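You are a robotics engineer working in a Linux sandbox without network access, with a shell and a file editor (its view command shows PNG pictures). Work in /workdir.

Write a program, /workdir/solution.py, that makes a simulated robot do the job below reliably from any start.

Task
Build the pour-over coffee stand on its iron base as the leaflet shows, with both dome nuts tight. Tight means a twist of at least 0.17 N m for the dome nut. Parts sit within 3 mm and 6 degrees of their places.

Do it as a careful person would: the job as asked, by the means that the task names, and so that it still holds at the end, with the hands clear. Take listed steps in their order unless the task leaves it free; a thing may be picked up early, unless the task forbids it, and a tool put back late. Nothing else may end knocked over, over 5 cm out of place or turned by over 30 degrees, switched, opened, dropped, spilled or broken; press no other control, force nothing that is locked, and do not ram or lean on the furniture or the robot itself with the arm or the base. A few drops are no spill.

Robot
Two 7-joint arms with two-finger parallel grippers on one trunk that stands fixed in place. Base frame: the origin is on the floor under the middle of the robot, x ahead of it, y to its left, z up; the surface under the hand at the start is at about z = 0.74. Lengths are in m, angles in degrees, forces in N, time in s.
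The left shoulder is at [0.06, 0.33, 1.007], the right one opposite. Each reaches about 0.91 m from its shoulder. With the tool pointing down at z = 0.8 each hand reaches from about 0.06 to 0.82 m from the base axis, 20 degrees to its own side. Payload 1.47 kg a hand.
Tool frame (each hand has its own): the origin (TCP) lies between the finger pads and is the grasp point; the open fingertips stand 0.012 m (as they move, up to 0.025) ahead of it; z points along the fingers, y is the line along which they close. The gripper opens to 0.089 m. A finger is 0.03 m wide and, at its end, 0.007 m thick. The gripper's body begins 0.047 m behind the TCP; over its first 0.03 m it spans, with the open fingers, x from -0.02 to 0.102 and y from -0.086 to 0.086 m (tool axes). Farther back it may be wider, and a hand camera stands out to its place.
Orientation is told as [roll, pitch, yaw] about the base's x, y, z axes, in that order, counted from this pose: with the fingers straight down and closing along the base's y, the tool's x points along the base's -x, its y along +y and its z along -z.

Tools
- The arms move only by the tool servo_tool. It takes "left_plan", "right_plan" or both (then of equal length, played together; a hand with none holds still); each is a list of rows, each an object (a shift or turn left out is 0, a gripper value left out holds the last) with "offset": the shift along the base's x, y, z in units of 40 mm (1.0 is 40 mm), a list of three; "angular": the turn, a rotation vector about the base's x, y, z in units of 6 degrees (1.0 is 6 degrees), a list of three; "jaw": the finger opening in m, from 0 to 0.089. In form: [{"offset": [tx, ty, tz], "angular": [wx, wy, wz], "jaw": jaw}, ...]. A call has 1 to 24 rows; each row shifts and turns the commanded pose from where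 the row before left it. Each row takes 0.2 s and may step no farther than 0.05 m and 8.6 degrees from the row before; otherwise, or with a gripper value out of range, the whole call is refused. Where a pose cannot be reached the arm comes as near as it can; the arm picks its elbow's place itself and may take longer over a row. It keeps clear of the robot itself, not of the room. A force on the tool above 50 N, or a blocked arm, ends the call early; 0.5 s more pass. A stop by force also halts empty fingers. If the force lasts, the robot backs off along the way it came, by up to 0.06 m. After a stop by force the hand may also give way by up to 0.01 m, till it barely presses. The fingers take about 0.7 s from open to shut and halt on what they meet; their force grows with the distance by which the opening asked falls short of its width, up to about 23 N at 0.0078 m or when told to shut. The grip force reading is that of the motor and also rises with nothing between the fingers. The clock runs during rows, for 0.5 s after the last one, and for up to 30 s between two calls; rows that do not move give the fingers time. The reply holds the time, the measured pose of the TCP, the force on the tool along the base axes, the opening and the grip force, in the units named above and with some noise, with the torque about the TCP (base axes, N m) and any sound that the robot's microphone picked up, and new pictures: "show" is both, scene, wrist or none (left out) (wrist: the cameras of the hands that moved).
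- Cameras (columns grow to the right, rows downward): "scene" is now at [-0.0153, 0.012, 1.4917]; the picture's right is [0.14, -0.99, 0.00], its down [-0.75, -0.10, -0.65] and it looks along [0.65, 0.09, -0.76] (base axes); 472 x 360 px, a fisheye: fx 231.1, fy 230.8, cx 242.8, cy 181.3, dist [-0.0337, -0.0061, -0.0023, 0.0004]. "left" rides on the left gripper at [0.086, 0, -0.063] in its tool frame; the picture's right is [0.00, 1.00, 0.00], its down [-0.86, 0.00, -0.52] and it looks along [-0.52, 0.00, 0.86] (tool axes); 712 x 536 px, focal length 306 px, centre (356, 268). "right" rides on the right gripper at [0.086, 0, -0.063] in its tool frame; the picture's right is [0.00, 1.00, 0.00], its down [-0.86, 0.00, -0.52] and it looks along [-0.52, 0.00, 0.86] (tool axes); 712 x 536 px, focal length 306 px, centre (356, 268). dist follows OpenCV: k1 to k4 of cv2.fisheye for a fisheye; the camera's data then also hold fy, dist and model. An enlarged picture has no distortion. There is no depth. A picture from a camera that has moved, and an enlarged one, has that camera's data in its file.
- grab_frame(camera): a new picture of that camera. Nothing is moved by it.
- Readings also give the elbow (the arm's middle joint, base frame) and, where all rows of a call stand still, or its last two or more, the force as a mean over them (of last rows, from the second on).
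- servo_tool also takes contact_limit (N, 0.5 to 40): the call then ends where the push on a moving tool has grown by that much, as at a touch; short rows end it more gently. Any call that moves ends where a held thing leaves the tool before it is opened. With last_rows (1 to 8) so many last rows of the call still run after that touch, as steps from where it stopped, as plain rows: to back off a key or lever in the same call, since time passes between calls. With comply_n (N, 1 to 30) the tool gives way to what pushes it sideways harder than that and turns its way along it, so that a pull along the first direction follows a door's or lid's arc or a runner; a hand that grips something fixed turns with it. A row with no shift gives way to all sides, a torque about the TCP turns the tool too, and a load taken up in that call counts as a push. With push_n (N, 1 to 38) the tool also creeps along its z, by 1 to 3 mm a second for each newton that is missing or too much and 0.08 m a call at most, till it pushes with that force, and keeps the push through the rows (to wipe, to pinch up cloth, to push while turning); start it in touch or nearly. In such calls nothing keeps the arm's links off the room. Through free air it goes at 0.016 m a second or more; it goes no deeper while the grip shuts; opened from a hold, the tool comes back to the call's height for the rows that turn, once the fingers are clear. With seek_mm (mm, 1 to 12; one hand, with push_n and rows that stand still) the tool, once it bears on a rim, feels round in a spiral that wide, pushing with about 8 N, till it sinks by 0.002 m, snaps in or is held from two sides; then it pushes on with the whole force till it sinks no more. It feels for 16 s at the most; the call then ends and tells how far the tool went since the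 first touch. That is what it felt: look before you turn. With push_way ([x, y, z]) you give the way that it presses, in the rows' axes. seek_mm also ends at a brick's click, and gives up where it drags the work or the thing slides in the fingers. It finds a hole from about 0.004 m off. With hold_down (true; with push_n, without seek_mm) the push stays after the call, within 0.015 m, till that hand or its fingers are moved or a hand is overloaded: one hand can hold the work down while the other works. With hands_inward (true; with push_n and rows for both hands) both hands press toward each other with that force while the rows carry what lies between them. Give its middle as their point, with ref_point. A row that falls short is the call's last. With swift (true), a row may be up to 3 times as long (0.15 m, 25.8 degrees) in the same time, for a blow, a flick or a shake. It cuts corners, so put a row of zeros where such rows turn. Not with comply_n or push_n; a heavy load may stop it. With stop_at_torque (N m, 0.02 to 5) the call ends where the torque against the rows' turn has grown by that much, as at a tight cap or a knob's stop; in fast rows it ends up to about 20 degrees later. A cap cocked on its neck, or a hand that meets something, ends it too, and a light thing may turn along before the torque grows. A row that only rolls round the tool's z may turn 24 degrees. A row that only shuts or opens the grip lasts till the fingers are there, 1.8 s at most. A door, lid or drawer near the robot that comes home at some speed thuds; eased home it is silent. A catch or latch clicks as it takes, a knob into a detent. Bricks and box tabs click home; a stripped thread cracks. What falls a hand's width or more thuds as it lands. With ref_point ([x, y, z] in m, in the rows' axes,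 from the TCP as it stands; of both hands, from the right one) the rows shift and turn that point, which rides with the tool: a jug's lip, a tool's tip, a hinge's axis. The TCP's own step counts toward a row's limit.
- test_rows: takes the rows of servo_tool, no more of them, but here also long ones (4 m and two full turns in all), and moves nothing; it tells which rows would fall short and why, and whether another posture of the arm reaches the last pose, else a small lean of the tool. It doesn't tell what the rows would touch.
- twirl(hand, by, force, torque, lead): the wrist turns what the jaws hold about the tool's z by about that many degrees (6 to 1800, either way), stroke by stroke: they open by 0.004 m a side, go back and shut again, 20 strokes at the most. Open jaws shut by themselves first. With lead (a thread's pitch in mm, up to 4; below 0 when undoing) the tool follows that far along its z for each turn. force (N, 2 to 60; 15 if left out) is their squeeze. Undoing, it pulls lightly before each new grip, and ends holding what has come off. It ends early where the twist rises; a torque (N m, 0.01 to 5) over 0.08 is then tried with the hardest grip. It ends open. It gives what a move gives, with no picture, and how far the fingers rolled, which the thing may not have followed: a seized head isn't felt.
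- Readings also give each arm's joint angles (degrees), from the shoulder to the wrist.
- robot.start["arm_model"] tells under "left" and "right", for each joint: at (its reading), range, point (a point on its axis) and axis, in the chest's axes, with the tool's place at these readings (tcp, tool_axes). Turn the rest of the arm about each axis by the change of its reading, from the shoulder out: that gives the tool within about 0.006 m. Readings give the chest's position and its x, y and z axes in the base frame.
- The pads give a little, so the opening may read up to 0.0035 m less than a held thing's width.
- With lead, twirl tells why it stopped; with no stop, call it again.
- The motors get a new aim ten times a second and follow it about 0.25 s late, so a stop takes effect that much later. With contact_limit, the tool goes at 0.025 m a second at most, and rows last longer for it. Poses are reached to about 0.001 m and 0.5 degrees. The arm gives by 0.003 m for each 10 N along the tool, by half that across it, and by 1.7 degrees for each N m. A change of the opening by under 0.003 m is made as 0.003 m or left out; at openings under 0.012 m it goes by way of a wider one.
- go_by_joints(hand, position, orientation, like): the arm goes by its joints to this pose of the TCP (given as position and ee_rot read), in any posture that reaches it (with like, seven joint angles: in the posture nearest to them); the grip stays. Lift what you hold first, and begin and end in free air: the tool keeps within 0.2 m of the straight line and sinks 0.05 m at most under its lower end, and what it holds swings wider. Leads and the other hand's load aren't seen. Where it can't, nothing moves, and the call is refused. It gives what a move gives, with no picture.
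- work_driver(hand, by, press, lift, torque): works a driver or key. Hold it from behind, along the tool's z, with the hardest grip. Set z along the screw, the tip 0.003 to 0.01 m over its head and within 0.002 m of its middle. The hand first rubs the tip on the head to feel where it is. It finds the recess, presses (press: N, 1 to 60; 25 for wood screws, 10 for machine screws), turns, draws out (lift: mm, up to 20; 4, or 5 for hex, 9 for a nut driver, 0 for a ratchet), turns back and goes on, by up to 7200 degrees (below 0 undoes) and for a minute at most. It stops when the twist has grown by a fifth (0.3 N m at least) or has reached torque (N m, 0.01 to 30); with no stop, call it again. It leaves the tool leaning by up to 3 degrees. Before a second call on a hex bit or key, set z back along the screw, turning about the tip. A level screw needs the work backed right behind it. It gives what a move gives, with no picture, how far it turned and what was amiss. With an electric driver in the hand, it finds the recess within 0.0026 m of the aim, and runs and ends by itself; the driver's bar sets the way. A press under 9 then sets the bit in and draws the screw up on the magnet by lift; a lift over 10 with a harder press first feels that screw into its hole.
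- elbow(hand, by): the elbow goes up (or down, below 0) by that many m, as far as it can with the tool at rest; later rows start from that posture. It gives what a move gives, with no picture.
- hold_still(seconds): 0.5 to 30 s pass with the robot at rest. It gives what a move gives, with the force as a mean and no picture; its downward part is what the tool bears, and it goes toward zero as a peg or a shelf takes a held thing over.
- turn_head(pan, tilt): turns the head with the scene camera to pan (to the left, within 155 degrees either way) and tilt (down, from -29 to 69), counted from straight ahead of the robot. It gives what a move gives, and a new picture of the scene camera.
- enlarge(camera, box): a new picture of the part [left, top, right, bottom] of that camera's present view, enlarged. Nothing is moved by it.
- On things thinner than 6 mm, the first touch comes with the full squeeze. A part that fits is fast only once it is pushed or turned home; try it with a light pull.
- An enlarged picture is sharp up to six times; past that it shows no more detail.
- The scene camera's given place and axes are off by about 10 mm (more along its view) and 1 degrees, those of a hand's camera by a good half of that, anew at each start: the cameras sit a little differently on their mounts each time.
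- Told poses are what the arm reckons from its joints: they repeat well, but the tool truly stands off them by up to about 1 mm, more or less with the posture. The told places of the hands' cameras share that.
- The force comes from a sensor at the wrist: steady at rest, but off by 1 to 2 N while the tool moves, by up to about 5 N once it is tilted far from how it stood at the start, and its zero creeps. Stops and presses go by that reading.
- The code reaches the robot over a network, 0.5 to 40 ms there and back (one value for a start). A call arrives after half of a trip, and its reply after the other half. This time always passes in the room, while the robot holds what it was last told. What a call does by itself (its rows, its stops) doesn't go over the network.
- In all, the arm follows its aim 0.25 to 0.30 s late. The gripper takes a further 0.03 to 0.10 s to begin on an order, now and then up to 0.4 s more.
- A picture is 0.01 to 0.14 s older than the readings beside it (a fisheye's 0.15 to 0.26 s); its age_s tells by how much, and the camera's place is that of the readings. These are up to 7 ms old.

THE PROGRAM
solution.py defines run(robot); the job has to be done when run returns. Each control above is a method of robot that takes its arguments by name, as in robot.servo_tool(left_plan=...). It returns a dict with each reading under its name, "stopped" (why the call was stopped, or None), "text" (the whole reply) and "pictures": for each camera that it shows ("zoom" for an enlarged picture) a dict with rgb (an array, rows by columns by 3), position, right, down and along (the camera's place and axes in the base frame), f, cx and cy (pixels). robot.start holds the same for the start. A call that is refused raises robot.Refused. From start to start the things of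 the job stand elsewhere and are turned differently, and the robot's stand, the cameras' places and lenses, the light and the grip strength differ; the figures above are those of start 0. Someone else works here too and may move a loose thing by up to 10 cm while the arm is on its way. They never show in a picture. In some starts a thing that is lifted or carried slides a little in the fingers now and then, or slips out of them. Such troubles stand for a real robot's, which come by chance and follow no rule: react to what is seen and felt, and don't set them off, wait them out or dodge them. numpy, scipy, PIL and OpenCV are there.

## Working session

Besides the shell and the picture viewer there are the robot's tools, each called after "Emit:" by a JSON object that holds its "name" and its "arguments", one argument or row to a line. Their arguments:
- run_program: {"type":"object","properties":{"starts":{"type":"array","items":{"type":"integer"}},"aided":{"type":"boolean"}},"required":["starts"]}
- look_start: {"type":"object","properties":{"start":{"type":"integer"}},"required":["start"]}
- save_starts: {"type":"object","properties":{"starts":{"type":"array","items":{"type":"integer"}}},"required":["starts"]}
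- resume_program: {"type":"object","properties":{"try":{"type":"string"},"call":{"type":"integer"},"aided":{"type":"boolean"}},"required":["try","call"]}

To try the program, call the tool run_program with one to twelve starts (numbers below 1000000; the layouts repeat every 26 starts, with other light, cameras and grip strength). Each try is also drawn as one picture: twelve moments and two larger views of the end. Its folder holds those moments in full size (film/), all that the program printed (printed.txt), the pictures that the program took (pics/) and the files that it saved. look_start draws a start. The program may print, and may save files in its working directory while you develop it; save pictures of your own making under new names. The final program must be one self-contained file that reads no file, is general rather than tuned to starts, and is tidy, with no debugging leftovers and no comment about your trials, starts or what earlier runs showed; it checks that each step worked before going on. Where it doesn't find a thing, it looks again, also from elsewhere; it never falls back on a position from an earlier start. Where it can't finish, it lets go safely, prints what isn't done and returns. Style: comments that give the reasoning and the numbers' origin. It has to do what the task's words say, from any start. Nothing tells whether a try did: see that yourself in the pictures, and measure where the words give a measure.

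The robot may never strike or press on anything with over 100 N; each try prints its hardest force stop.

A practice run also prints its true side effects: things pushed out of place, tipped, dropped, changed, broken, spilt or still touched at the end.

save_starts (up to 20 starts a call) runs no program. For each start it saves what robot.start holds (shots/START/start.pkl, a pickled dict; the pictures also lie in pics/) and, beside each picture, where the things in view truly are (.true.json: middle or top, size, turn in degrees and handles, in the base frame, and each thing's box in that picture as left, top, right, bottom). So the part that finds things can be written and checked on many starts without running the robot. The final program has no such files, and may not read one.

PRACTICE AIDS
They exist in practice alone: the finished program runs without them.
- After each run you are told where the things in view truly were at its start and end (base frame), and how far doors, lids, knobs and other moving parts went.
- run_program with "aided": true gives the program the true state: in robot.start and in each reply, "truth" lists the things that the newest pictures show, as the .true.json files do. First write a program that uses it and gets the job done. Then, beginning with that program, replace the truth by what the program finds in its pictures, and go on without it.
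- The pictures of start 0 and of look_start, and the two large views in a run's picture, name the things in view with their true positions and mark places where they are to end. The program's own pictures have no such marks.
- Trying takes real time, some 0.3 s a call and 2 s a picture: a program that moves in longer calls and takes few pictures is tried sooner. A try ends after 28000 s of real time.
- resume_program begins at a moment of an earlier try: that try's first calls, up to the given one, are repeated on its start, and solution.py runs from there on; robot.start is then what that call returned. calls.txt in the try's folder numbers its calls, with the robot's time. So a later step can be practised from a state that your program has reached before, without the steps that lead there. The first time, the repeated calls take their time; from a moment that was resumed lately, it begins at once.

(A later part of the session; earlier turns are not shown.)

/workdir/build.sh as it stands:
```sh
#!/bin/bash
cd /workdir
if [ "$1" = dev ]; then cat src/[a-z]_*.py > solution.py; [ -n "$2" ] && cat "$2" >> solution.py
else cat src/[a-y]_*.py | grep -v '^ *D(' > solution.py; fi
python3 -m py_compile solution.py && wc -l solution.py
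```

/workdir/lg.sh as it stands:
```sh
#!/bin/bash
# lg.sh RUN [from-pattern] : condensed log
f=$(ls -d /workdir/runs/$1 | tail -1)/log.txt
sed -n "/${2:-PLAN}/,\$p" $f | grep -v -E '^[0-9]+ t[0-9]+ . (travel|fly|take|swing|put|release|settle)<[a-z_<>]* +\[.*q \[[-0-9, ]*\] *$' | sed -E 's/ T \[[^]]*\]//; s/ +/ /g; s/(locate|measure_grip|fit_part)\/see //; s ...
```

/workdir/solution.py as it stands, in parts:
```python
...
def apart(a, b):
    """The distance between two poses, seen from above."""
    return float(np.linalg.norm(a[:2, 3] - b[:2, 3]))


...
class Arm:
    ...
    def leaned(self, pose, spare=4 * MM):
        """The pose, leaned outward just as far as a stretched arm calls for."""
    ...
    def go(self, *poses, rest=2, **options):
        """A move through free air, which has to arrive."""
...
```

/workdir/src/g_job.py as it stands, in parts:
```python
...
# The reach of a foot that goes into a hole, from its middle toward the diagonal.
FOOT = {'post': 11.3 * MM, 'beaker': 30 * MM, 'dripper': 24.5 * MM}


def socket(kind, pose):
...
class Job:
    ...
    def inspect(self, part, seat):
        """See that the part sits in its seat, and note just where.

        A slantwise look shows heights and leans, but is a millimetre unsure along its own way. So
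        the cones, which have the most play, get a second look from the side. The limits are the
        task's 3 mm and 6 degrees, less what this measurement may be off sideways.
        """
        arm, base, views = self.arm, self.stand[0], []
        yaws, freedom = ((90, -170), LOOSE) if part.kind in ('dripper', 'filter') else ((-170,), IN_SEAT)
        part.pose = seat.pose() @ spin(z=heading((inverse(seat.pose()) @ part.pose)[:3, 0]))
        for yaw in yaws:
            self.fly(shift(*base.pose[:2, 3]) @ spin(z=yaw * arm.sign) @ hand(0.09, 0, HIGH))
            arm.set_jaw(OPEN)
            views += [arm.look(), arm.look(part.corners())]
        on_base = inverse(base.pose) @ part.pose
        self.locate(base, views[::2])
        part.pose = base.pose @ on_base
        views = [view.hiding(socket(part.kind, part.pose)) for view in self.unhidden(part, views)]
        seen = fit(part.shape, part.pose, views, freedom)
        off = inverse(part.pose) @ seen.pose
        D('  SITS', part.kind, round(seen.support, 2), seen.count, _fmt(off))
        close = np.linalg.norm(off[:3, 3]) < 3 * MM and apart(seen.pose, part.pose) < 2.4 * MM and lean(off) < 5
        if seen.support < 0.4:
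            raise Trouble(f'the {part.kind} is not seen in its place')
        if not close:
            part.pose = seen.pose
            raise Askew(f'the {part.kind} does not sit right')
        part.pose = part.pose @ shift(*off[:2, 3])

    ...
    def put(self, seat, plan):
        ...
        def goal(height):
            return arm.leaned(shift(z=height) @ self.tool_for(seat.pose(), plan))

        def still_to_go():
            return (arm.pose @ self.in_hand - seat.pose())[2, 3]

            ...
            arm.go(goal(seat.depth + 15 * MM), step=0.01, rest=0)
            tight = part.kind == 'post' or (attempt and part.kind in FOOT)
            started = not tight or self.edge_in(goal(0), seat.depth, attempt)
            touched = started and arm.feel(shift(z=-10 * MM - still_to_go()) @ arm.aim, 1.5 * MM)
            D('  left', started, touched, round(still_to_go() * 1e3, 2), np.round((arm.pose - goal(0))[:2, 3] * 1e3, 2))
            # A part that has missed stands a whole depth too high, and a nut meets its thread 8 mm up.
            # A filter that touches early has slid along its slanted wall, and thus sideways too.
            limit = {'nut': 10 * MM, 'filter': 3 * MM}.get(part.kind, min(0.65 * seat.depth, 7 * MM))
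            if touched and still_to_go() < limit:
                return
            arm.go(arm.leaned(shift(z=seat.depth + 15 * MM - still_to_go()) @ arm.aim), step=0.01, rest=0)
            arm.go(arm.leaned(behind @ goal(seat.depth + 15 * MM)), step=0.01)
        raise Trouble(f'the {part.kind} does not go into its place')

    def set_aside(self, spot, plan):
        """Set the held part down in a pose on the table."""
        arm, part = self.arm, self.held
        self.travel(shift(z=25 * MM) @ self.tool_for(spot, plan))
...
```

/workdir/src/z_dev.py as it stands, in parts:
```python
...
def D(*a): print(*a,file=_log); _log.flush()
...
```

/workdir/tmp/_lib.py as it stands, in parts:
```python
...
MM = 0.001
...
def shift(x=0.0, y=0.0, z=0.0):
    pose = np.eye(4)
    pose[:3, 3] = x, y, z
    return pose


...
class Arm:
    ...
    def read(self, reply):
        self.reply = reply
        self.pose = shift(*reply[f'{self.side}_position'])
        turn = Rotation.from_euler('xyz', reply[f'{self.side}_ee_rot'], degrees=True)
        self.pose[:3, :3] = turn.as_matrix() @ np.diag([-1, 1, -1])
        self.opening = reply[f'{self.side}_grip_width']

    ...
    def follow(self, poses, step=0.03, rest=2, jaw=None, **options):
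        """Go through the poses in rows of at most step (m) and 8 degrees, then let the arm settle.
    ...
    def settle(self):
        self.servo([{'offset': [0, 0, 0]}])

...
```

```bash
cd /workdir; rm -rf runs/040*/pics; for r in runs/040*; do echo $r; awk '/put\/measure_grip/{k=$3; f=1} /SEE/&&f{print k, $0; f=0}' $r/log.txt | sed -E 's/ +/ /g' | cut -c1-120 | head -16; done
```

```text
runs/040_start1040
post SEE base kept 0.98 [-0.2 0.2 0.3] slid 0.99 [-0.2 0.2 0.2] 959
post SEE base kept 0.97 [-0. -0.7 -0. ] slid 0.97 [-0. -0.7 0. ] 841
beaker SEE base kept 0.99 [-1.1 0.2 -0.4] slid 0.99 [-1.1 0.2 -0.4] 377
bridge SEE base kept 1.00 [-0.3 0. -0.3] slid 1.00 [-0.4 -0. -0.3] 85
nut SEE bridge kept 0.98 [-0.2 -0.2 0.2] slid 0.97 [-0.2 -0.2 0.2] 362
nut SEE bridge kept 0.99 [-0. 0.2 0.5] slid 0.99 [-0. 0.2 0.5] 342
dripper SEE bridge kept 0.97 [ 0.5 -0.9 0.5] slid 0.96 [ 0.6 -1. 0.2] 105
filter SEE dripper kept 0.83 [-0.2 -0.1 -0.5] slid 0.83 [-0.2 -0.1 -0.6] 336
filter SEE dripper kept 0.82 [-0.5 -0. -0.4] slid 0.81 [-0.5 0. -0.4] 336
filter SEE dripper kept 0.84 [-0.7 0.2 -0.3] slid 0.85 [-0.8 0.2 -0.3] 335
filter SEE dripper kept 0.84 [-0.2 -0.1 -0.4] slid 0.81 [-0.2 -0.1 -0.4] 330
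filter SEE dripper kept 0.82 [-0.6 -0. -0.5] slid 0.81 [-0.7 -0. -0.4] 334
runs/040_start20
post SEE base kept 0.96 [-0.2 -0.8 -0.7] slid 0.95 [-0.2 -0.8 -0.7] 966
post SEE base kept 0.92 [-0.8 0.2 0.8] slid 0.92 [-0.8 0.2 0.8] 879
beaker SEE base kept 0.99 [-0.9 1.5 0.1] slid 0.98 [-0.9 1.5 0. ] 368
bridge SEE base kept 1.00 [-0.6 -0.4 0.2] slid 1.00 [-0.6 -0.4 0.3] 77
nut SEE bridge kept 0.99 [-0.7 -0.1 0.1] slid 0.99 [-0.7 -0.1 0.2] 362
nut SEE bridge kept 0.96 [-1.2 -1.7 0.5] slid 0.95 [-1.3 -1.7 0.5] 339
dripper SEE bridge kept 0.94 [-0.9 -0.8 0.3] slid 0.93 [-0.9 -0.9 0.1] 125
filter SEE dripper kept 0.90 [-0. 1.3 -0.1] slid 0.91 [-0. 1.3 -0.1] 339
filter SEE dripper kept 0.91 [-0.2 -1.8 -0.9] slid 0.91 [-0.2 -1.8 -0.8] 340
filter SEE dripper kept 0.91 [-0.5 -1.7 -0.5] slid 0.91 [-0.5 -1.7 -0.5] 340
filter SEE dripper kept 0.90 [-0.4 -1.5 -0.5] slid 0.90 [-0.4 -1.6 -0.5] 335
filter SEE dripper kept 0.91 [-0.3 -1.5 -0.4] slid 0.91 [-0.3 -1.5 -0.4] 340
runs/040_start24
post SEE base kept 0.97 [0.3 0. 0.3] slid 0.97 [0.3 0. 0.2] 957
post SEE base kept 0.96 [-0.8 0.4 -0.3] slid 0.96 [-0.8 0.4 -0.2] 885
beaker SEE base kept 0.98 [-0.8 -0. -0.2] slid 0.99 [-0.8 -0. -0.2] 380
bridge SEE base kept 0.99 [-1. 0.4 -0.3] slid 0.99 [-1.1 0.4 -0.2] 147
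nut SEE bridge kept 0.99 [-0. -0.9 1.2] slid 0.99 [-0. -0.9 1.2] 360
nut SEE bridge kept 0.98 [-0.1 2. -0.3] slid 0.99 [-0.1 2. -0.2] 348
dripper SEE bridge kept 0.92 [-0.7 0.1 -0.2] slid 0.91 [-1.3 -0.7 -0.1] 96
filter SEE dripper kept 0.81 [-0.1 -1.1 -0.5] slid 0.82 [-0.1 -1.2 -0.4] 337
filter SEE dripper kept 0.94 [-0.2 -0.8 0.5] slid 0.94 [-0.2 -0.8 0.6] 340
filter SEE dripper kept 0.82 [ 0.6 -0.6 -0.3] slid 0.81 [ 0.6 -0.7 -0.4] 338
filter SEE dripper kept 0.82 [ 0.4 -0.8 -0.6] slid 0.81 [ 0.4 -0.8 -0.6] 339
filter SEE dripper kept 0.84 [ 0. -0.5 -0.6] slid 0.82 [ 0. -0.5 -0.5] 341
runs/040_start5
post SEE base kept 0.99 [-0.5 -0. -0.5] slid 0.99 [-0.5 -0. -0.5] 887
post SEE base kept 0.98 [-0.2 -0. -0.3] slid 0.98 [-0.2 -0. -0.3] 851
beaker SEE base kept 0.99 [ 0.1 -0.3 0.2] slid 0.98 [ 0.1 -0.3 0.2] 360
bridge SEE base kept 0.99 [-0.6 0.5 -0.4] slid 0.99 [-0.6 0.5 -0.4] 148
nut SEE bridge kept 0.98 [0.4 0. 1.2] slid 0.98 [0.4 0. 1.2] 346
nut SEE bridge kept 0.95 [-0.3 0.8 0.6] slid 0.96 [-0.3 0.8 0.6] 329
dripper SEE bridge kept 0.89 [1. 0.4 0.1] slid 0.89 [1. 0.6 0.3] 102
filter SEE dripper kept 0.83 [ 0.1 0.1 -0.1] slid 0.83 [ 0.1 0.1 -0.1] 334
filter SEE dripper kept 0.80 [-0.4 -0.3 -0.4] slid 0.82 [-0.4 -0.3 -0.4] 337
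filter SEE dripper kept 0.83 [ 0. -0.3 -1. ] slid 0.84 [ 0. -0.3 -1. ] 335
filter SEE dripper kept 0.90 [-0.7 0.6 0.2] slid 0.91 [-0.7 0.6 0.2] 336
filter SEE dripper kept 0.90 [ 0.4 0.1 -0.4] slid 0.89 [ 0.4 0.1 -0.4] 318
filter SEE dripper kept 0.91 [ 0.3 -0.5 0.3] slid 0.90 [ 0.3 -0.5 0.3] 343
filter SEE dripper kept 0.82 [ 0.8 -0.3 0.3] slid 0.82 [ 0.8 -0.4 0.2] 335
```

```bash
cd /workdir; ./lg.sh 040_start1040 'STEP 8' | grep -v -E 'expect|SEE' | head -60 | cut -c1-220
```

```text
STEP 8 filter call 300 real 501
PLAN filter right 12.1 grip 0 105 0 (739.2 -155.6 738.9) yaw 1.2 lean 0.0 
302 t467 R _sv<settle [683.3, -172.1, 1020.1] F [-0.1, 0.0, -0.2] jaw 88.8/0 q [5, 17, 9, 93, -3, 48, -90] 
304 t469 R _sv<take [683.9, -171.7, 849.2] F [-0.1, 0.2, -0.6] jaw 23.7/0 q [6, 29, 8, 106, -6, 24, -87] 
 fit#248 filter v[80, 81] sup 0.91 n 647 moved [-0.5 0.3 0.5] (738.7 -155.3 739.4) yaw 105.9 lean 0.0
 fit#249 filter v[80, 81] sup 0.91 n 648 moved [-0.5 0.3 0.5] (738.7 -155.3 739.4) yaw 105.7 lean 0.0
307 t470 R _sv<take [683.6, -171.1, 849.1] F [0.0, 0.0, -0.4] jaw 23.7/0 q [6, 28, 7, 106, -7, 24, -86] 
308 t471 R _sv<feel  [682.6, -171.2, 839.1] F [0.0, 0.1, -0.6] jaw 23.7/0 q [6, 29, 7, 106, -7, 23, -86] 
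309 t473 R _sv<feel  [691.2, -168.6, 815.3] F [-0.2, 0.2, -0.4] jaw 23.7/0 q [7, 34, 7, 104, -8, 21, -86] 
 fit#250 take/see filter v[82] sup 0.95 n 232 moved [-0.4 -0.1 -0.1] (738.3 -155.4 739.3) yaw 106.0 lean 0.0
 fit#251 take/see filter v[82] sup 0.95 n 231 moved [-0.5 -0.1 -0.1] (738.2 -155.4 739.3) yaw 105.7 lean 0.0
311 t475 R _sv<set_jaw [691.3, -168.5, 815.7] F [0.2, 0.2, 0.3] jaw 3.9/26 q [7, 33, 7, 104, -8, 21, -86] 
312 t476 R _sv<travel [691.2, -169.2, 847.6] F [-0.1, 0.0, -0.7] jaw 3.9/25 q [6, 30, 8, 103, -7, 25, -86] 
313 t479 R _sv<travel [691.7, -169.3, 1039.5] F [0.0, 0.0, -0.6] jaw 3.9/26 q [4, 18, 11, 88, -4, 52, -89] 
314 t482 R _sv<travel [619.8, 18.9, 1038.6] F [-0.2, 0.1, -0.9] jaw 3.9/25 q [26, 23, 11, 80, -19, 60, -45] 
315 t483 R _sv<travel [619.9, 18.2, 1019.0] F [0.0, 0.1, -0.9] jaw 3.9/26 q [26, 23, 11, 83, -20, 57, -44] 
 fit#252 put/measure_grip filter v[83] sup 0.87 n 206 moved [-0.3 -1.7 -1.8] (669.1 16.1 941.1) yaw 89.5 lean 1.2
 GRIP [ 0.2 -0.7 1.6] [ 0.1 -1.2 0. ]
 fit#253 dripper v[83] sup 0.83 n 336 moved [-0.2 -0.1 -0.5] (670.6 43.6 860.6) yaw 89.4 lean 0.0
 fit#254 dripper v[83] sup 0.83 n 336 moved [-0.2 -0.1 -0.6] (670.6 43.6 860.5) yaw 89.3 lean 0.0
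317 t484 R _sv<put [620.0, 43.6, 1020.2] F [0.1, 0.1, -0.9] jaw 3.9/26 q [28, 26, 11, 79, -20, 59, -42] 
318 t490 R _sv<feel  [620.4, 43.4, 983.6] F [-0.1, 0.1, -0.7] jaw 3.9/26 q [28, 27, 11, 83, -21, 53, -40] 
319 t495 R _sv<feel  [619.5, 44.4, 953.4] F [-0.2, -0.1, 0.4] jaw 3.9/25 q [28, 28, 10, 87, -23, 49, -38] STOP touch24 
 left True True -1.29 [-1.35 0.55]
320 t496 R _sv<set_jaw [619.8, 43.7, 953.4] F [-0.1, 0.2, -0.5] jaw 17.9/0 q [28, 28, 10, 86, -22, 49, -39] 
321 t498 R _sv<release [611.1, 43.5, 976.1] F [-0.2, -0.1, -0.5] jaw 17.9/0 q [28, 26, 11, 86, -21, 52, -40] 
322 t498 R _sv<release [611.1, 43.6, 985.8] F [-0.3, 0.2, -0.7] jaw 17.9/0 q [28, 25, 11, 85, -21, 53, -40] 
323 t499 R _sv<fly [610.9, 43.6, 1020.4] F [0.0, 0.0, -0.5] jaw 17.9/0 q [28, 25, 12, 81, -20, 58, -42] 
325 t505 R _sv<set_jaw [670.3, -46.6, 1019.7] F [0.0, 0.1, -0.6] jaw 88.8/0 q [25, 42, -1, 48, 0, 85, 114] 
329 t511 R _sv<set_jaw [581.3, 58.5, 1019.9] F [-0.1, 0.0, -0.6] jaw 88.8/0 q [34, 40, 4, 50, -2, 88, -132] 
 fit#255 base v[84, 86] sup 0.98 n 282 moved [0.1 0.1 0.6] (670.1 43.2 739.2) yaw 90.5 lean 0.0
 fit#256 base v[84, 86] sup 0.97 n 280 moved [0.2 0.1 0.6] (670.1 43.2 739.2) yaw 90.5 lean 0.0
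 fit#257 _in2/inspect filter v[84, 85, 86, 87] sup 0.93 n 1190 moved [-1.6 1.3 -0.6] (668.5 44.5 877.0) yaw 89.2 lean 0.4
 SITS filter 0.93 1190 (1.3 1.6 -0.6) yaw -0.2 lean 0.4
LAY filter right 3.2 0
334 t517 R _sv<take [610.7, 45.2, 987.8] F [0.0, 0.0, -0.6] jaw 24.4/0 q [43, 26, -7, 84, -11, 53, -46] 
 fit#258 filter v[89, 90] sup 0.84 n 643 moved [-0.3 0.5 -0.2] (668.2 45.0 877.5) yaw 89.4 lean 0.0
 fit#259 filter v[89, 90] sup 0.84 n 644 moved [ 0.6 -0.5 -0.1] (668.1 45.0 877.5) yaw 89.7 lean 0.0
337 t518 R _sv<take [610.7, 45.2, 987.9] F [0.0, 0.1, -0.4] jaw 24.4/0 q [43, 26, -7, 84, -11, 53, -46] 
338 t519 R _sv<feel  [610.6, 45.3, 976.8] F [-0.2, 0.2, -0.3] jaw 24.4/0 q [43, 26, -7, 86, -12, 51, -45] 
339 t521 R _sv<feel  [619.6, 45.3, 953.7] F [-0.1, -0.1, -0.4] jaw 24.4/0 q [42, 28, -7, 86, -12, 48, -45] 
 fit#260 take/see filter v[91] sup 0.89 n 232 moved [ 0.1 -0. -0.1] (668.3 44.9 877.4) yaw 89.7 lean 0.0
 fit#261 take/see filter v[91] sup 0.89 n 232 moved [ 0.2 -0.1 -0.1] (668.3 44.9 877.4) yaw 90.3 lean 0.0
341 t522 R _sv<set_jaw [619.6, 45.2, 954.0] F [0.1, -0.1, 0.1] jaw 3.9/25 q [42, 28, -7, 86, -12, 48, -45] 
342 t524 R _sv<travel [619.1, 45.1, 985.4] F [-0.1, 0.0, -1.1] jaw 3.9/25 q [42, 27, -6, 82, -11, 53, -46] 
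343 t526 R _sv<travel [618.8, 45.1, 1035.5] F [-0.1, 0.0, -1.4] jaw 3.9/25 q [42, 26, -6, 76, -11, 61, -48] 
344 t529 R _sv<travel [692.2, -168.5, 1036.1] F [-0.1, 0.2, -1.1] jaw 3.9/26 q [18, 18, -4, 88, 2, 51, -92] 
345 t531 R _sv<travel [692.4, -169.0, 840.3] F [-0.1, 0.1, -1.0] jaw 3.9/26 q [18, 31, -4, 103, 5, 24, -94] 
 fit#262 set_aside/measure_grip filter v[92] sup 0.96 n 207 moved [-0.5 -0.9 -1.4] (738.8 -157.1 762.4) yaw 104.8 lean 0.5
 GRIP [-0. -0.8 1. ] [ 0.2 -0.5 0. ]
347 t532 R _sv<set_aside [691.9, -168.3, 831.6] F [-0.1, 0.1, -0.8] jaw 3.9/26 q [17, 31, -3, 104, 6, 22, -95] 
348 t536 R _sv<feel  [692.8, -168.1, 816.3] F [-0.1, 0.0, -0.1] jaw 3.9/26 q [17, 33, -2, 104, 6, 20, -95] STOP touch13 
349 t537 R _sv<set_jaw [692.8, -168.1, 816.3] F [-0.1, 0.2, -0.6] jaw 17.9/0 q [17, 33, -2, 104, 6, 20, -95] 
350 t538 R _sv<release [683.7, -171.5, 839.6] F [-0.2, 0.2, -0.5] jaw 17.9/0 q [17, 29, -3, 106, 5, 22, -94] 
351 t539 R _sv<release [683.7, -171.5, 848.2] F [0.1, 0.1, -0.6] jaw 17.9/0 q [17, 28, -3, 106, 5, 23, -94] 
STEP 8 filter call 351 real 600
PLAN filter right 12.1 grip 0 105 0 (739.5 -155.5 738.8) yaw 0.0 lean 0.0 
352 t542 R _sv<fly [683.3, -171.0, 1019.2] F [0.1, 0.1, -0.9] jaw 17.9/0 q [16, 16, -3, 94, 2, 47, -92] 
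354 t544 R _sv<settle [683.7, -170.2, 1019.9] F [-0.1, 0.1, -0.6] jaw 17.9/0 q [4, 17, 11, 93, -4, 48, -88] 
356 t546 R _sv<take [683.8, -170.4, 848.4] F [-0.1, 0.1, -0.5] jaw 23.9/0 q [5, 29, 9, 105, -8, 24, -84] 
```

```bash
cd /workdir; python3 - <<'E'
p='src/g_job.py'; s=open(p).read()
old='''            if touched and still_to_go() < limit:
                return
'''
new='''            if touched and still_to_go() < limit:
                if part.kind in CONES:
                    # Nothing centres a cone in its play, so the millimetre that the arm strays is taken back.
                    arm.settle()
                    D('  STRAY', part.kind, np.round((arm.pose - goal(0))[:2, 3] * 1e3, 2))
                    arm.follow([shift(*(goal(0) - arm.pose)[:2, 3]) @ arm.aim], rest=1)
                    D('  STRAY after', np.round((arm.pose - goal(0))[:2, 3] * 1e3, 2))
                return
'''
assert old in s
s=s.replace(old,new)
s=s.replace("if part.kind in ('dripper', 'filter') else","if part.kind in CONES else")
s=s.replace("""'dripper': 24.5 * MM}
""","""'dripper': 24.5 * MM}
CONES = 'dripper', 'filter'
""")
open(p,'w').write(s)
E
./build.sh dev tmp/x.py
```

```text
1777 solution.py
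```

Emit:
{"name": "run_program", "arguments": {
  "starts": [1040,11,20],
  "aided": true
}}

```text
start 1040: the program ran to its end; ended at 931 s after 603 calls; force stops 0; side effects: none; picture: runs/041_start1040/film.png
truly, at the start (base frame, m): iron stand base middle [0.67, 0.043, 0.759], turned -90.0 degrees; walnut post middle [0.772, 0.073, 0.814], turned -86.0 degrees; walnut post middle [0.776, 0.013, 0.814], turned -86.0 degrees; glass beaker middle [0.444, 0.188, 0.786], turned -141.0 degrees; brass bridge middle [0.554, 0.095, 0.758], turned -89.0 degrees; teal dripper middle [0.614, -0.131, 0.773], turned 18.0 degrees; mesh filter middle [0.739, -0.156, 0.772], turned -85.0 degrees; dome nut middle [0.717, 0.225, 0.75], turned 173.0 degrees; dome nut middle [0.694, 0.175, 0.75], turned -122.0 degrees; crank grip middle [0.565, -0.288, 0.758], turned -90.0 degrees; bridge rest middle [0.554, 0.095, 0.747], turned -89.0 degrees; crank nut middle [0.645, -0.278, 0.749], turned -90.0 degrees; mill crank middle [0.565, -0.391, 0.751], turned -90.0 degrees; crank spacer middle [0.645, -0.335, 0.744], turned -90.0 degrees; grind setting ring middle [0.645, -0.4, 0.75], turned -90.0 degrees; spoked bearing ring middle [0.725, -0.298, 0.75], turned -90.0 degrees
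truly, at the end (base frame, m): iron stand base middle [0.67, 0.043, 0.759], turned -90.0 degrees; walnut post middle [0.669, 0.119, 0.82], turned -90.0 degrees; walnut post middle [0.67, -0.033, 0.82], turned -91.0 degrees; glass beaker middle [0.669, 0.043, 0.8], turned -128.0 degrees; brass bridge middle [0.671, 0.043, 0.87], turned -89.0 degrees; teal dripper middle [0.67, 0.044, 0.895], turned 49.0 degrees; mesh filter middle [0.67, 0.044, 0.91], turned 44.0 degrees; dome nut middle [0.671, -0.033, 0.89], turned -47.0 degrees; dome nut middle [0.669, 0.119, 0.89], turned -1.0 degrees; bridge rest middle [0.554, 0.095, 0.747], turned -89.0 degrees; brown carton back bottom flap middle [0.436, 0.67, 0.751], turned to 0.0 degrees (shut 90.0, open 0.0); post holder middle [0.774, 0.043, 0.756], turned -86.0 degrees; brown carton back wall middle [0.525, 0.67, 0.751], turned to 178.0 degrees (shut 90.0, open 0.0); brown carton front bottom flap middle [0.436, 0.81, 0.742], turned to 0.0 degrees (shut 90.0, open 0.0); leaflet middle [0.924, 0.035, 0.873], turned -90.0 degrees; brown carton left bottom flap middle [0.44, 0.84, 0.748], turned to 0.0 degrees (shut 90.0, open 0.0)
truly, parts that move: brown carton back bottom flap turns from 90 (shut) to 0 (open) degrees: 0 at the start, 0 to 0 on the way, 0 at the end; brown carton back wall turns from 90 (shut) to 0 (open) degrees: 178 at the start, 178 to 178 on the way, 178 at the end; brown carton front bottom flap turns from 90 (shut) to 0 (open) degrees: 0 at the start, 0 to 0 on the way, 0 at the end; brown carton left bottom flap turns from 90 (shut) to 0 (open) degrees: 0 at the start, 0 to 0 on the way, 0 at the end; brown carton back top flap turns from 90 (shut) to 0 (open) degrees: 0 at the start, 0 to 0 on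 the way, 0 at the end; brown carton left wall turns from 90 (shut) to 0 (open) degrees: 2 at the start, 2 to 2 on the way, 2 at the end; brown carton right bottom flap turns from 90 (shut) to 0 (open) degrees: -0 at the start, -0 to -0 on the way, -0 at the end; brown carton right wall turns from 90 (shut) to 0 (open) degrees: 2 at the start, 2 to 2 on the way, 2 at the end
Fitting the beaker: the beaker is not where it was.
[('d base', [0.67, 0.043, 0.759]), ('ripper', [0.671, 0.043, 0.895]), ('filter', [0.67, 0.044, 0.91])]
[('d base', [0.67, 0.043, 0.759]), ('ripper', [0.671, 0.043, 0.895]), ('filter', [0.67, 0.043, 0.91])]
[('d base', [0.67, 0.043, 0.759]), ('ripper', [0.67, 0.044, 0.895]), ('filter', [0.669, 0.045, 0.91])]
[('d base', [0.67, 0.043, 0.759]), ('ripper', [0.67, 0.044, 0.895]), ('filter', [0.669, 0.045, 0.91])]
[('d base', [0.67, 0.043, 0.759]), ('ripper', [0.67, 0.044, 0.895]), ('filter', [0.67, 0.044, 0.91])]

start 11: the program ran to its end; ended at 807 s after 553 calls; force stops 0; side effects: none; picture: runs/041_start11/film.png
truly, at the start (base frame, m): iron stand base middle [0.657, -0.051, 0.759], turned 86.0 degrees; walnut post middle [0.773, -0.002, 0.814], turned -95.0 degrees; walnut post middle [0.768, -0.062, 0.814], turned -95.0 degrees; glass beaker middle [0.705, 0.121, 0.786], turned 126.0 degrees; brass bridge middle [0.536, -0.107, 0.758], turned -82.0 degrees; teal dripper middle [0.526, -0.285, 0.773], turned -166.0 degrees; mesh filter middle [0.722, -0.226, 0.772], turned -104.0 degrees; dome nut middle [0.443, -0.024, 0.75], turned 47.0 degrees; dome nut middle [0.472, 0.128, 0.75], turned -30.0 degrees; bridge rest middle [0.536, -0.107, 0.747], turned -82.0 degrees; red tape gun middle [0.569, 0.354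, 0.769], turned 10.0 degrees; crank grip middle [0.565, -0.388, 0.758], turned -90.0 degrees; crank nut middle [0.645, -0.378, 0.749], turned -90.0 degrees; crank spacer middle [0.645, -0.435, 0.744], turned -90.0 degrees; post holder middle [0.771, -0.032, 0.756], turned -95.0 degrees; mill crank middle [0.565, -0.491, 0.751], turned -90.0 degrees
truly, at the end (base frame, m): iron stand base middle [0.657, -0.051, 0.759], turned 86.0 degrees; walnut post middle [0.653, -0.127, 0.82], turned -94.0 degrees; walnut post middle [0.662, 0.025, 0.82], turned 175.0 degrees; glass beaker middle [0.657, -0.051, 0.8], turned 94.0 degrees; brass bridge middle [0.658, -0.051, 0.87], turned -94.0 degrees; teal dripper middle [0.658, -0.051, 0.895], turned -122.0 degrees; mesh filter middle [0.658, -0.051, 0.91], turned 70.0 degrees; dome nut middle [0.662, 0.025, 0.89], turned -91.0 degrees; dome nut middle [0.653, -0.127, 0.89], turned 165.0 degrees; bridge rest middle [0.536, -0.107, 0.747], turned -82.0 degrees; brown carton back bottom flap middle [0.436, 0.57, 0.751], turned to 0.0 degrees (shut 90.0, open 0.0); post holder middle [0.771, -0.032, 0.756], turned -95.0 degrees; brown carton front bottom flap middle [0.436, 0.71, 0.742], turned to 0.0 degrees (shut 90.0, open 0.0); brown carton left bottom flap middle [0.44, 0.74, 0.748], turned to 0.0 degrees (shut 90.0, open 0.0); brown carton back wall middle [0.525, 0.57, 0.751], turned to 178.0 degrees (shut 90.0, open 0.0); brown carton left wall middle [0.525, 0.74, 0.748], turned to 2.0 degrees (shut 90.0, open 0.0)
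truly, parts that move: brown carton right top flap turns from 90 (shut) to 0 (open) degrees: -0 at the start, -0 to -0 on the way, -0 at the end; brown carton right wall turns from 90 (shut) to 0 (open) degrees: 2 at the start, 2 to 2 on the way, 2 at the end; brown carton back top flap turns from 90 (shut) to 0 (open) degrees: 0 at the start, 0 to 0 on the way, 0 at the end; brown carton back bottom flap turns from 90 (shut) to 0 (open) degrees: 0 at the start, 0 to 0 on the way, 0 at the end; brown carton right bottom flap turns from 90 (shut) to 0 (open) degrees: -0 at the start, -0 to -0 on the way, -0 at the end; brown carton front bottom flap turns from 90 (shut) to 0 (open) degrees: 0 at the start, 0 to 0 on the way, 0 at the end; brown carton left bottom flap turns from 90 (shut) to 0 (open) degrees: 0 at the start, 0 to 0 on the way, 0 at the end; brown carton back wall turns from 90 (shut) to 0 (open) degrees: 178 at the start, 178 to 178 on the way, 178 at the end
Fitting the nut: the nut is not where it was.
[('d base', [0.657, -0.051, 0.759]), ('ripper', [0.658, -0.051, 0.895]), ('filter', [0.657, -0.051, 0.91])]
[('d base', [0.657, -0.051, 0.759]), ('ripper', [0.658, -0.051, 0.895]), ('filter', [0.657, -0.051, 0.91])]
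[('d base', [0.657, -0.051, 0.759]), ('ripper', [0.658, -0.051, 0.895]), ('filter', [0.658, -0.051, 0.91])]
[('d base', [0.657, -0.051, 0.759]), ('ripper', [0.658, -0.051, 0.895]), ('filter', [0.658, -0.051, 0.91])]
[('d base', [0.657, -0.051, 0.759]), ('ripper', [0.658, -0.051, 0.895]), ('filter', [0.658, -0.051, 0.91])]

start 20: the program ran to its end; ended at 746 s after 509 calls; force stops 0; side effects: none; picture: runs/041_start20/film.png
truly, at the start (base frame, m): iron stand base middle [0.651, 0.012, 0.759], turned -95.0 degrees; walnut post middle [0.772, 0.088, 0.814], turned -91.0 degrees; walnut post middle [0.771, 0.028, 0.814], turned -91.0 degrees; glass beaker middle [0.491, 0.204, 0.786], turned 88.0 degrees; brass bridge middle [0.53, -0.004, 0.758], turned -95.0 degrees; teal dripper middle [0.394, -0.072, 0.773], turned -80.0 degrees; mesh filter middle [0.706, -0.174, 0.772], turned -3.0 degrees; dome nut middle [0.629, 0.241, 0.75], turned 20.0 degrees; dome nut middle [0.43, 0.128, 0.75], turned 102.0 degrees; bridge rest middle [0.53, -0.004, 0.747], turned -95.0 degrees; red tape gun middle [0.569, 0.454, 0.769], turned 10.0 degrees; crank grip middle [0.565, -0.288, 0.758], turned -90.0 degrees; post holder middle [0.771, 0.058, 0.756], turned -91.0 degrees; crank nut middle [0.645, -0.278, 0.749], turned -90.0 degrees; mill crank middle [0.565, -0.391, 0.751], turned -90.0 degrees; crank spacer middle [0.645, -0.335, 0.744], turned -90.0 degrees
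truly, at the end (base frame, m): iron stand base middle [0.651, 0.012, 0.759], turned -95.0 degrees; walnut post middle [0.658, 0.088, 0.82], turned -95.0 degrees; walnut post middle [0.645, -0.064, 0.82], turned -95.0 degrees; glass beaker middle [0.651, 0.011, 0.8], turned 99.0 degrees; brass bridge middle [0.652, 0.011, 0.87], turned -95.0 degrees; teal dripper middle [0.652, 0.011, 0.895], turned -25.0 degrees; mesh filter middle [0.652, 0.011, 0.91], turned -130.0 degrees; dome nut middle [0.658, 0.088, 0.89], turned -133.0 degrees; dome nut middle [0.645, -0.064, 0.89], turned -65.0 degrees; bridge rest middle [0.53, -0.004, 0.747], turned -95.0 degrees; brown carton back bottom flap middle [0.436, 0.67, 0.751], turned to 0.0 degrees (shut 90.0, open 0.0); post holder middle [0.771, 0.058, 0.756], turned -91.0 degrees; brown carton back wall middle [0.525, 0.67, 0.751], turned to 178.0 degrees (shut 90.0, open 0.0); brown carton front bottom flap middle [0.436, 0.81, 0.742], turned to 0.0 degrees (shut 90.0, open 0.0); brown carton left bottom flap middle [0.44, 0.84, 0.748], turned to 0.0 degrees (shut 90.0, open 0.0); leaflet middle [0.924, 0.035, 0.873], turned -90.0 degrees
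truly, parts that move: brown carton back bottom flap turns from 90 (shut) to 0 (open) degrees: 0 at the start, 0 to 0 on the way, 0 at the end; brown carton right bottom flap turns from 90 (shut) to 0 (open) degrees: -0 at the start, -0 to -0 on the way, -0 at the end; brown carton back wall turns from 90 (shut) to 0 (open) degrees: 178 at the start, 178 to 178 on the way, 178 at the end; brown carton front bottom flap turns from 90 (shut) to 0 (open) degrees: 0 at the start, 0 to 0 on the way, 0 at the end; brown carton left bottom flap turns from 90 (shut) to 0 (open) degrees: 0 at the start, 0 to 0 on the way, 0 at the end; brown carton back top flap turns from 90 (shut) to 0 (open) degrees: 0 at the start, 0 to 0 on the way, 0 at the end; brown carton right top flap turns from 90 (shut) to 0 (open) degrees: -0 at the start, -0 to -0 on the way, -0 at the end; brown carton right wall turns from 90 (shut) to 0 (open) degrees: 2 at the start, 2 to 2 on the way, 2 at the end
[('d base', [0.651, 0.012, 0.759]), ('ripper', [0.652, 0.011, 0.895]), ('filter', [0.652, 0.012, 0.91])]
[('d base', [0.651, 0.012, 0.759]), ('ripper', [0.652, 0.011, 0.895]), ('filter', [0.651, 0.011, 0.91])]
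[('d base', [0.651, 0.012, 0.759]), ('ripper', [0.652, 0.011, 0.895]), ('filter', [0.651, 0.012, 0.91])]
[('d base', [0.651, 0.012, 0.759]), ('ripper', [0.652, 0.011, 0.895]), ('filter', [0.652, 0.012, 0.91])]
[('d base', [0.651, 0.012, 0.759]), ('ripper', [0.652, 0.011, 0.895]), ('filter', [0.652, 0.011, 0.91])]
```

```bash
cd /workdir; rm -rf runs/041*/pics; for r in runs/041*; do echo $r; grep -E 'STRAY|SITS (filter|dripper)' $r/log.txt | sed -E 's/ +/ /g' | paste - - - | cut -c1-150; done; python3 - <<'E'
import re,glob,numpy as np
for run in ('036','040','041'):
    d=[np.hypot(float(m[1]),float(m[2])) for f in glob.glob(f'/workdir/runs/{run}*/log.txt') for m in re.finditer(r'SITS filter \S+ \S+ \((\S+) (\S+) ',open(f).read())]
    d=np.array(d); d=d[d<2.6]; print(run,len(d),d.mean().round(2),d.max().round(2))
E
```

```text
runs/041_start1040
 STRAY dripper [ 0.45 -0.44]	 STRAY after [0.25 0.26]	 SITS dripper 0.82 1507 (-0.1 -0.6 -0.4) yaw -0.1 lean 0.1
 STRAY filter [-0.17 -0.24]	 STRAY after [-0.27 -0.14]	 SITS filter 0.94 1178 (0.5 -0.1 -1.0) yaw -1.3 lean 0.2
 STRAY filter [0.22 1.29]	 STRAY after [ 0.22 -0.81]	 SITS filter 0.95 1183 (-0.2 -0.4 -0.8) yaw 0.9 lean 0.2
 STRAY filter [-0.57 0.1 ]	 STRAY after [-0.57 0.1 ]	 SITS filter 0.94 1183 (1.4 1.2 -0.7) yaw -1.0 lean 0.2
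 STRAY filter [-0.51 0.67]	 STRAY after [-0.31 -0.53]	 SITS filter 0.94 1187 (1.7 0.9 -0.8) yaw -0.3 lean 0.2
 STRAY filter [ 0.19 -0.37]	 STRAY after [ 0.09 -0.37]	 SITS filter 0.95 1186 (0.5 -0.1 -0.8) yaw -0.8 lean 0.1
runs/041_start11
 STRAY dripper [0.35 0.47]	 STRAY after [ 0.35 -0.83]	 SITS dripper 0.77 1495 (0.8 -0.9 -0.4) yaw -0.3 lean 0.6
 STRAY filter [ 0.21 -0.63]	 STRAY after [-0.89 0.37]	 SITS filter 0.84 1188 (0.7 -0.2 -0.5) yaw 2.0 lean 0.6
 STRAY filter [ 0.09 -0.25]	 STRAY after [ 0.09 -0.25]	 SITS filter 0.85 1184 (0.4 0.2 -0.7) yaw 1.7 lean 0.5
 STRAY filter [-0.15 -0.08]	 STRAY after [-0.05 -0.08]	 SITS filter 0.91 1188 (-0.2 0.1 -0.8) yaw 1.4 lean 0.5
 STRAY filter [ 1.02 -0.62]	 STRAY after [0.02 0.28]	 SITS filter 0.83 1185 (-0.3 -0.1 -0.7) yaw 2.6 lean 0.5
 STRAY filter [-0.56 -0.35]	 STRAY after [ 0.54 -0.15]	 SITS filter 0.87 1185 (-0.5 -0.2 -0.6) yaw 2.0 lean 0.6
runs/041_start20
 STRAY dripper [-0.37 -0.7 ]	 STRAY after [-0.47 0.3 ]	 SITS dripper 0.83 1517 (-0.3 -0.8 -0.0) yaw -1.0 lean 0.1
 STRAY filter [0.04 0.26]	 STRAY after [0.04 0.36]	 SITS filter 0.84 1187 (-0.6 0.0 -1.3) yaw -0.5 lean 0.3
 STRAY filter [0.33 0.06]	 STRAY after [-0.87 -0.24]	 SITS filter 0.85 1195 (0.5 1.5 -1.4) yaw -1.4 lean 0.1
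 STRAY filter [ 0.24 -0.21]	 STRAY after [-0.96 -0.21]	 SITS filter 0.93 1199 (0.4 0.5 -1.3) yaw 0.8 lean 0.3
 STRAY filter [0.45 0.14]	 STRAY after [0.45 0.24]	 SITS filter 0.9 1191 (-0.6 0.1 -1.2) yaw 0.2 lean 0.2
 STRAY filter [-0.08 -0.18]	 STRAY after [-0.08 -0.18]	 SITS filter 0.87 1187 (-0.9 0.4 -1.5) yaw -0.6 lean 0.2
036 16 1.23 2.02
040 21 1.22 2.42
041 15 0.79 1.92
```

```bash
cd /workdir; python3 - <<'E'
p='src/g_job.py'; s=open(p).read()
old=s[s.index("                if part.kind in CONES:\n"):s.index("                return\n            arm.go(arm.leaned(shift(z=seat.depth + 15")]
new='''                arm.settle()
                # Nothing centres a cone within its play. The arm moves in steps of about a
                # millimetre, so it is set right only if it has strayed by most of one.
                if part.kind in CONES and apart(arm.pose, goal(0)) > 0.7 * MM:
                    arm.follow([shift(*(goal(0) - arm.pose)[:2, 3]) @ arm.aim], rest=1)
'''
s=s.replace(old,new); open(p,'w').write(s)
E
./build.sh; grep -n -E '\bD\(|_fmt|truth' solution.py; awk 'length>120' solution.py; cp solution.py final_v3.py; sed -n '/def put/,/def set_aside/p' solution.py
```

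```text
1617 solution.py
    def put(self, seat, plan):
        """Bring the held part into its seat, by sight and then by feel."""
        arm, part = self.arm, self.held

        def goal(height):
            return arm.leaned(shift(z=height) @ self.tool_for(seat.pose(), plan))

        def still_to_go():
            return (arm.pose @ self.in_hand - seat.pose())[2, 3]

        # From a little behind, the camera sees the seat beside the part's foot. The long bridge
        # would hide the base's ends from there, so it is held off sideways, toward the robot.
        way = wrap(heading(seat.pose()[:3, 1]), 180) if part.kind == 'bridge' else heading(goal(0)[:3, 0])
        behind = shift(*-25 * MM * spin(z=way)[:3, 0])
        self.travel(behind @ goal(seat.depth + 15 * MM))
        for attempt in range(5):
            views = [arm.look()]
            if part.kind in ('post', 'nut'):
                views.append(arm.look(np.vstack([apply(seat.pose(), block(15, 15, 0, 25)),
                                                 apply(arm.pose @ self.in_hand, block(15, 15, 0, 20))])))
            if not self.measure_grip(views, socket(part.kind, seat.pose())):
                raise Trouble(f'the {part.kind} is not seen clearly in the fingers')
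            self.locate(seat.host, views)
            arm.go(goal(seat.depth + 15 * MM), step=0.01, rest=0)
            tight = part.kind == 'post' or (attempt and part.kind in FOOT)
            started = not tight or self.edge_in(goal(0), seat.depth, attempt)
            touched = started and arm.feel(shift(z=-10 * MM - still_to_go()) @ arm.aim, 1.5 * MM)
            # A part that has missed stands a whole depth too high, and a nut meets its thread 8 mm up.
            # A filter that touches early has slid along its slanted wall, and thus sideways too.
            limit = {'nut': 10 * MM, 'filter': 3 * MM}.get(part.kind, min(0.65 * seat.depth, 7 * MM))
            if touched and still_to_go() < limit:
                arm.settle()
                # Nothing centres a cone within its play. The arm moves in steps of about a
                # millimetre, so it is set right only if it has strayed by most of one.
                if part.kind in CONES and apart(arm.pose, goal(0)) > 0.7 * MM:
                    arm.follow([shift(*(goal(0) - arm.pose)[:2, 3]) @ arm.aim], rest=1)
                return
            arm.go(arm.leaned(shift(z=seat.depth + 15 * MM - still_to_go()) @ arm.aim), step=0.01, rest=0)
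            arm.go(arm.leaned(behind @ goal(seat.depth + 15 * MM)), step=0.01)
        raise Trouble(f'the {part.kind} does not go into its place')

    def set_aside(self, spot, plan):
```

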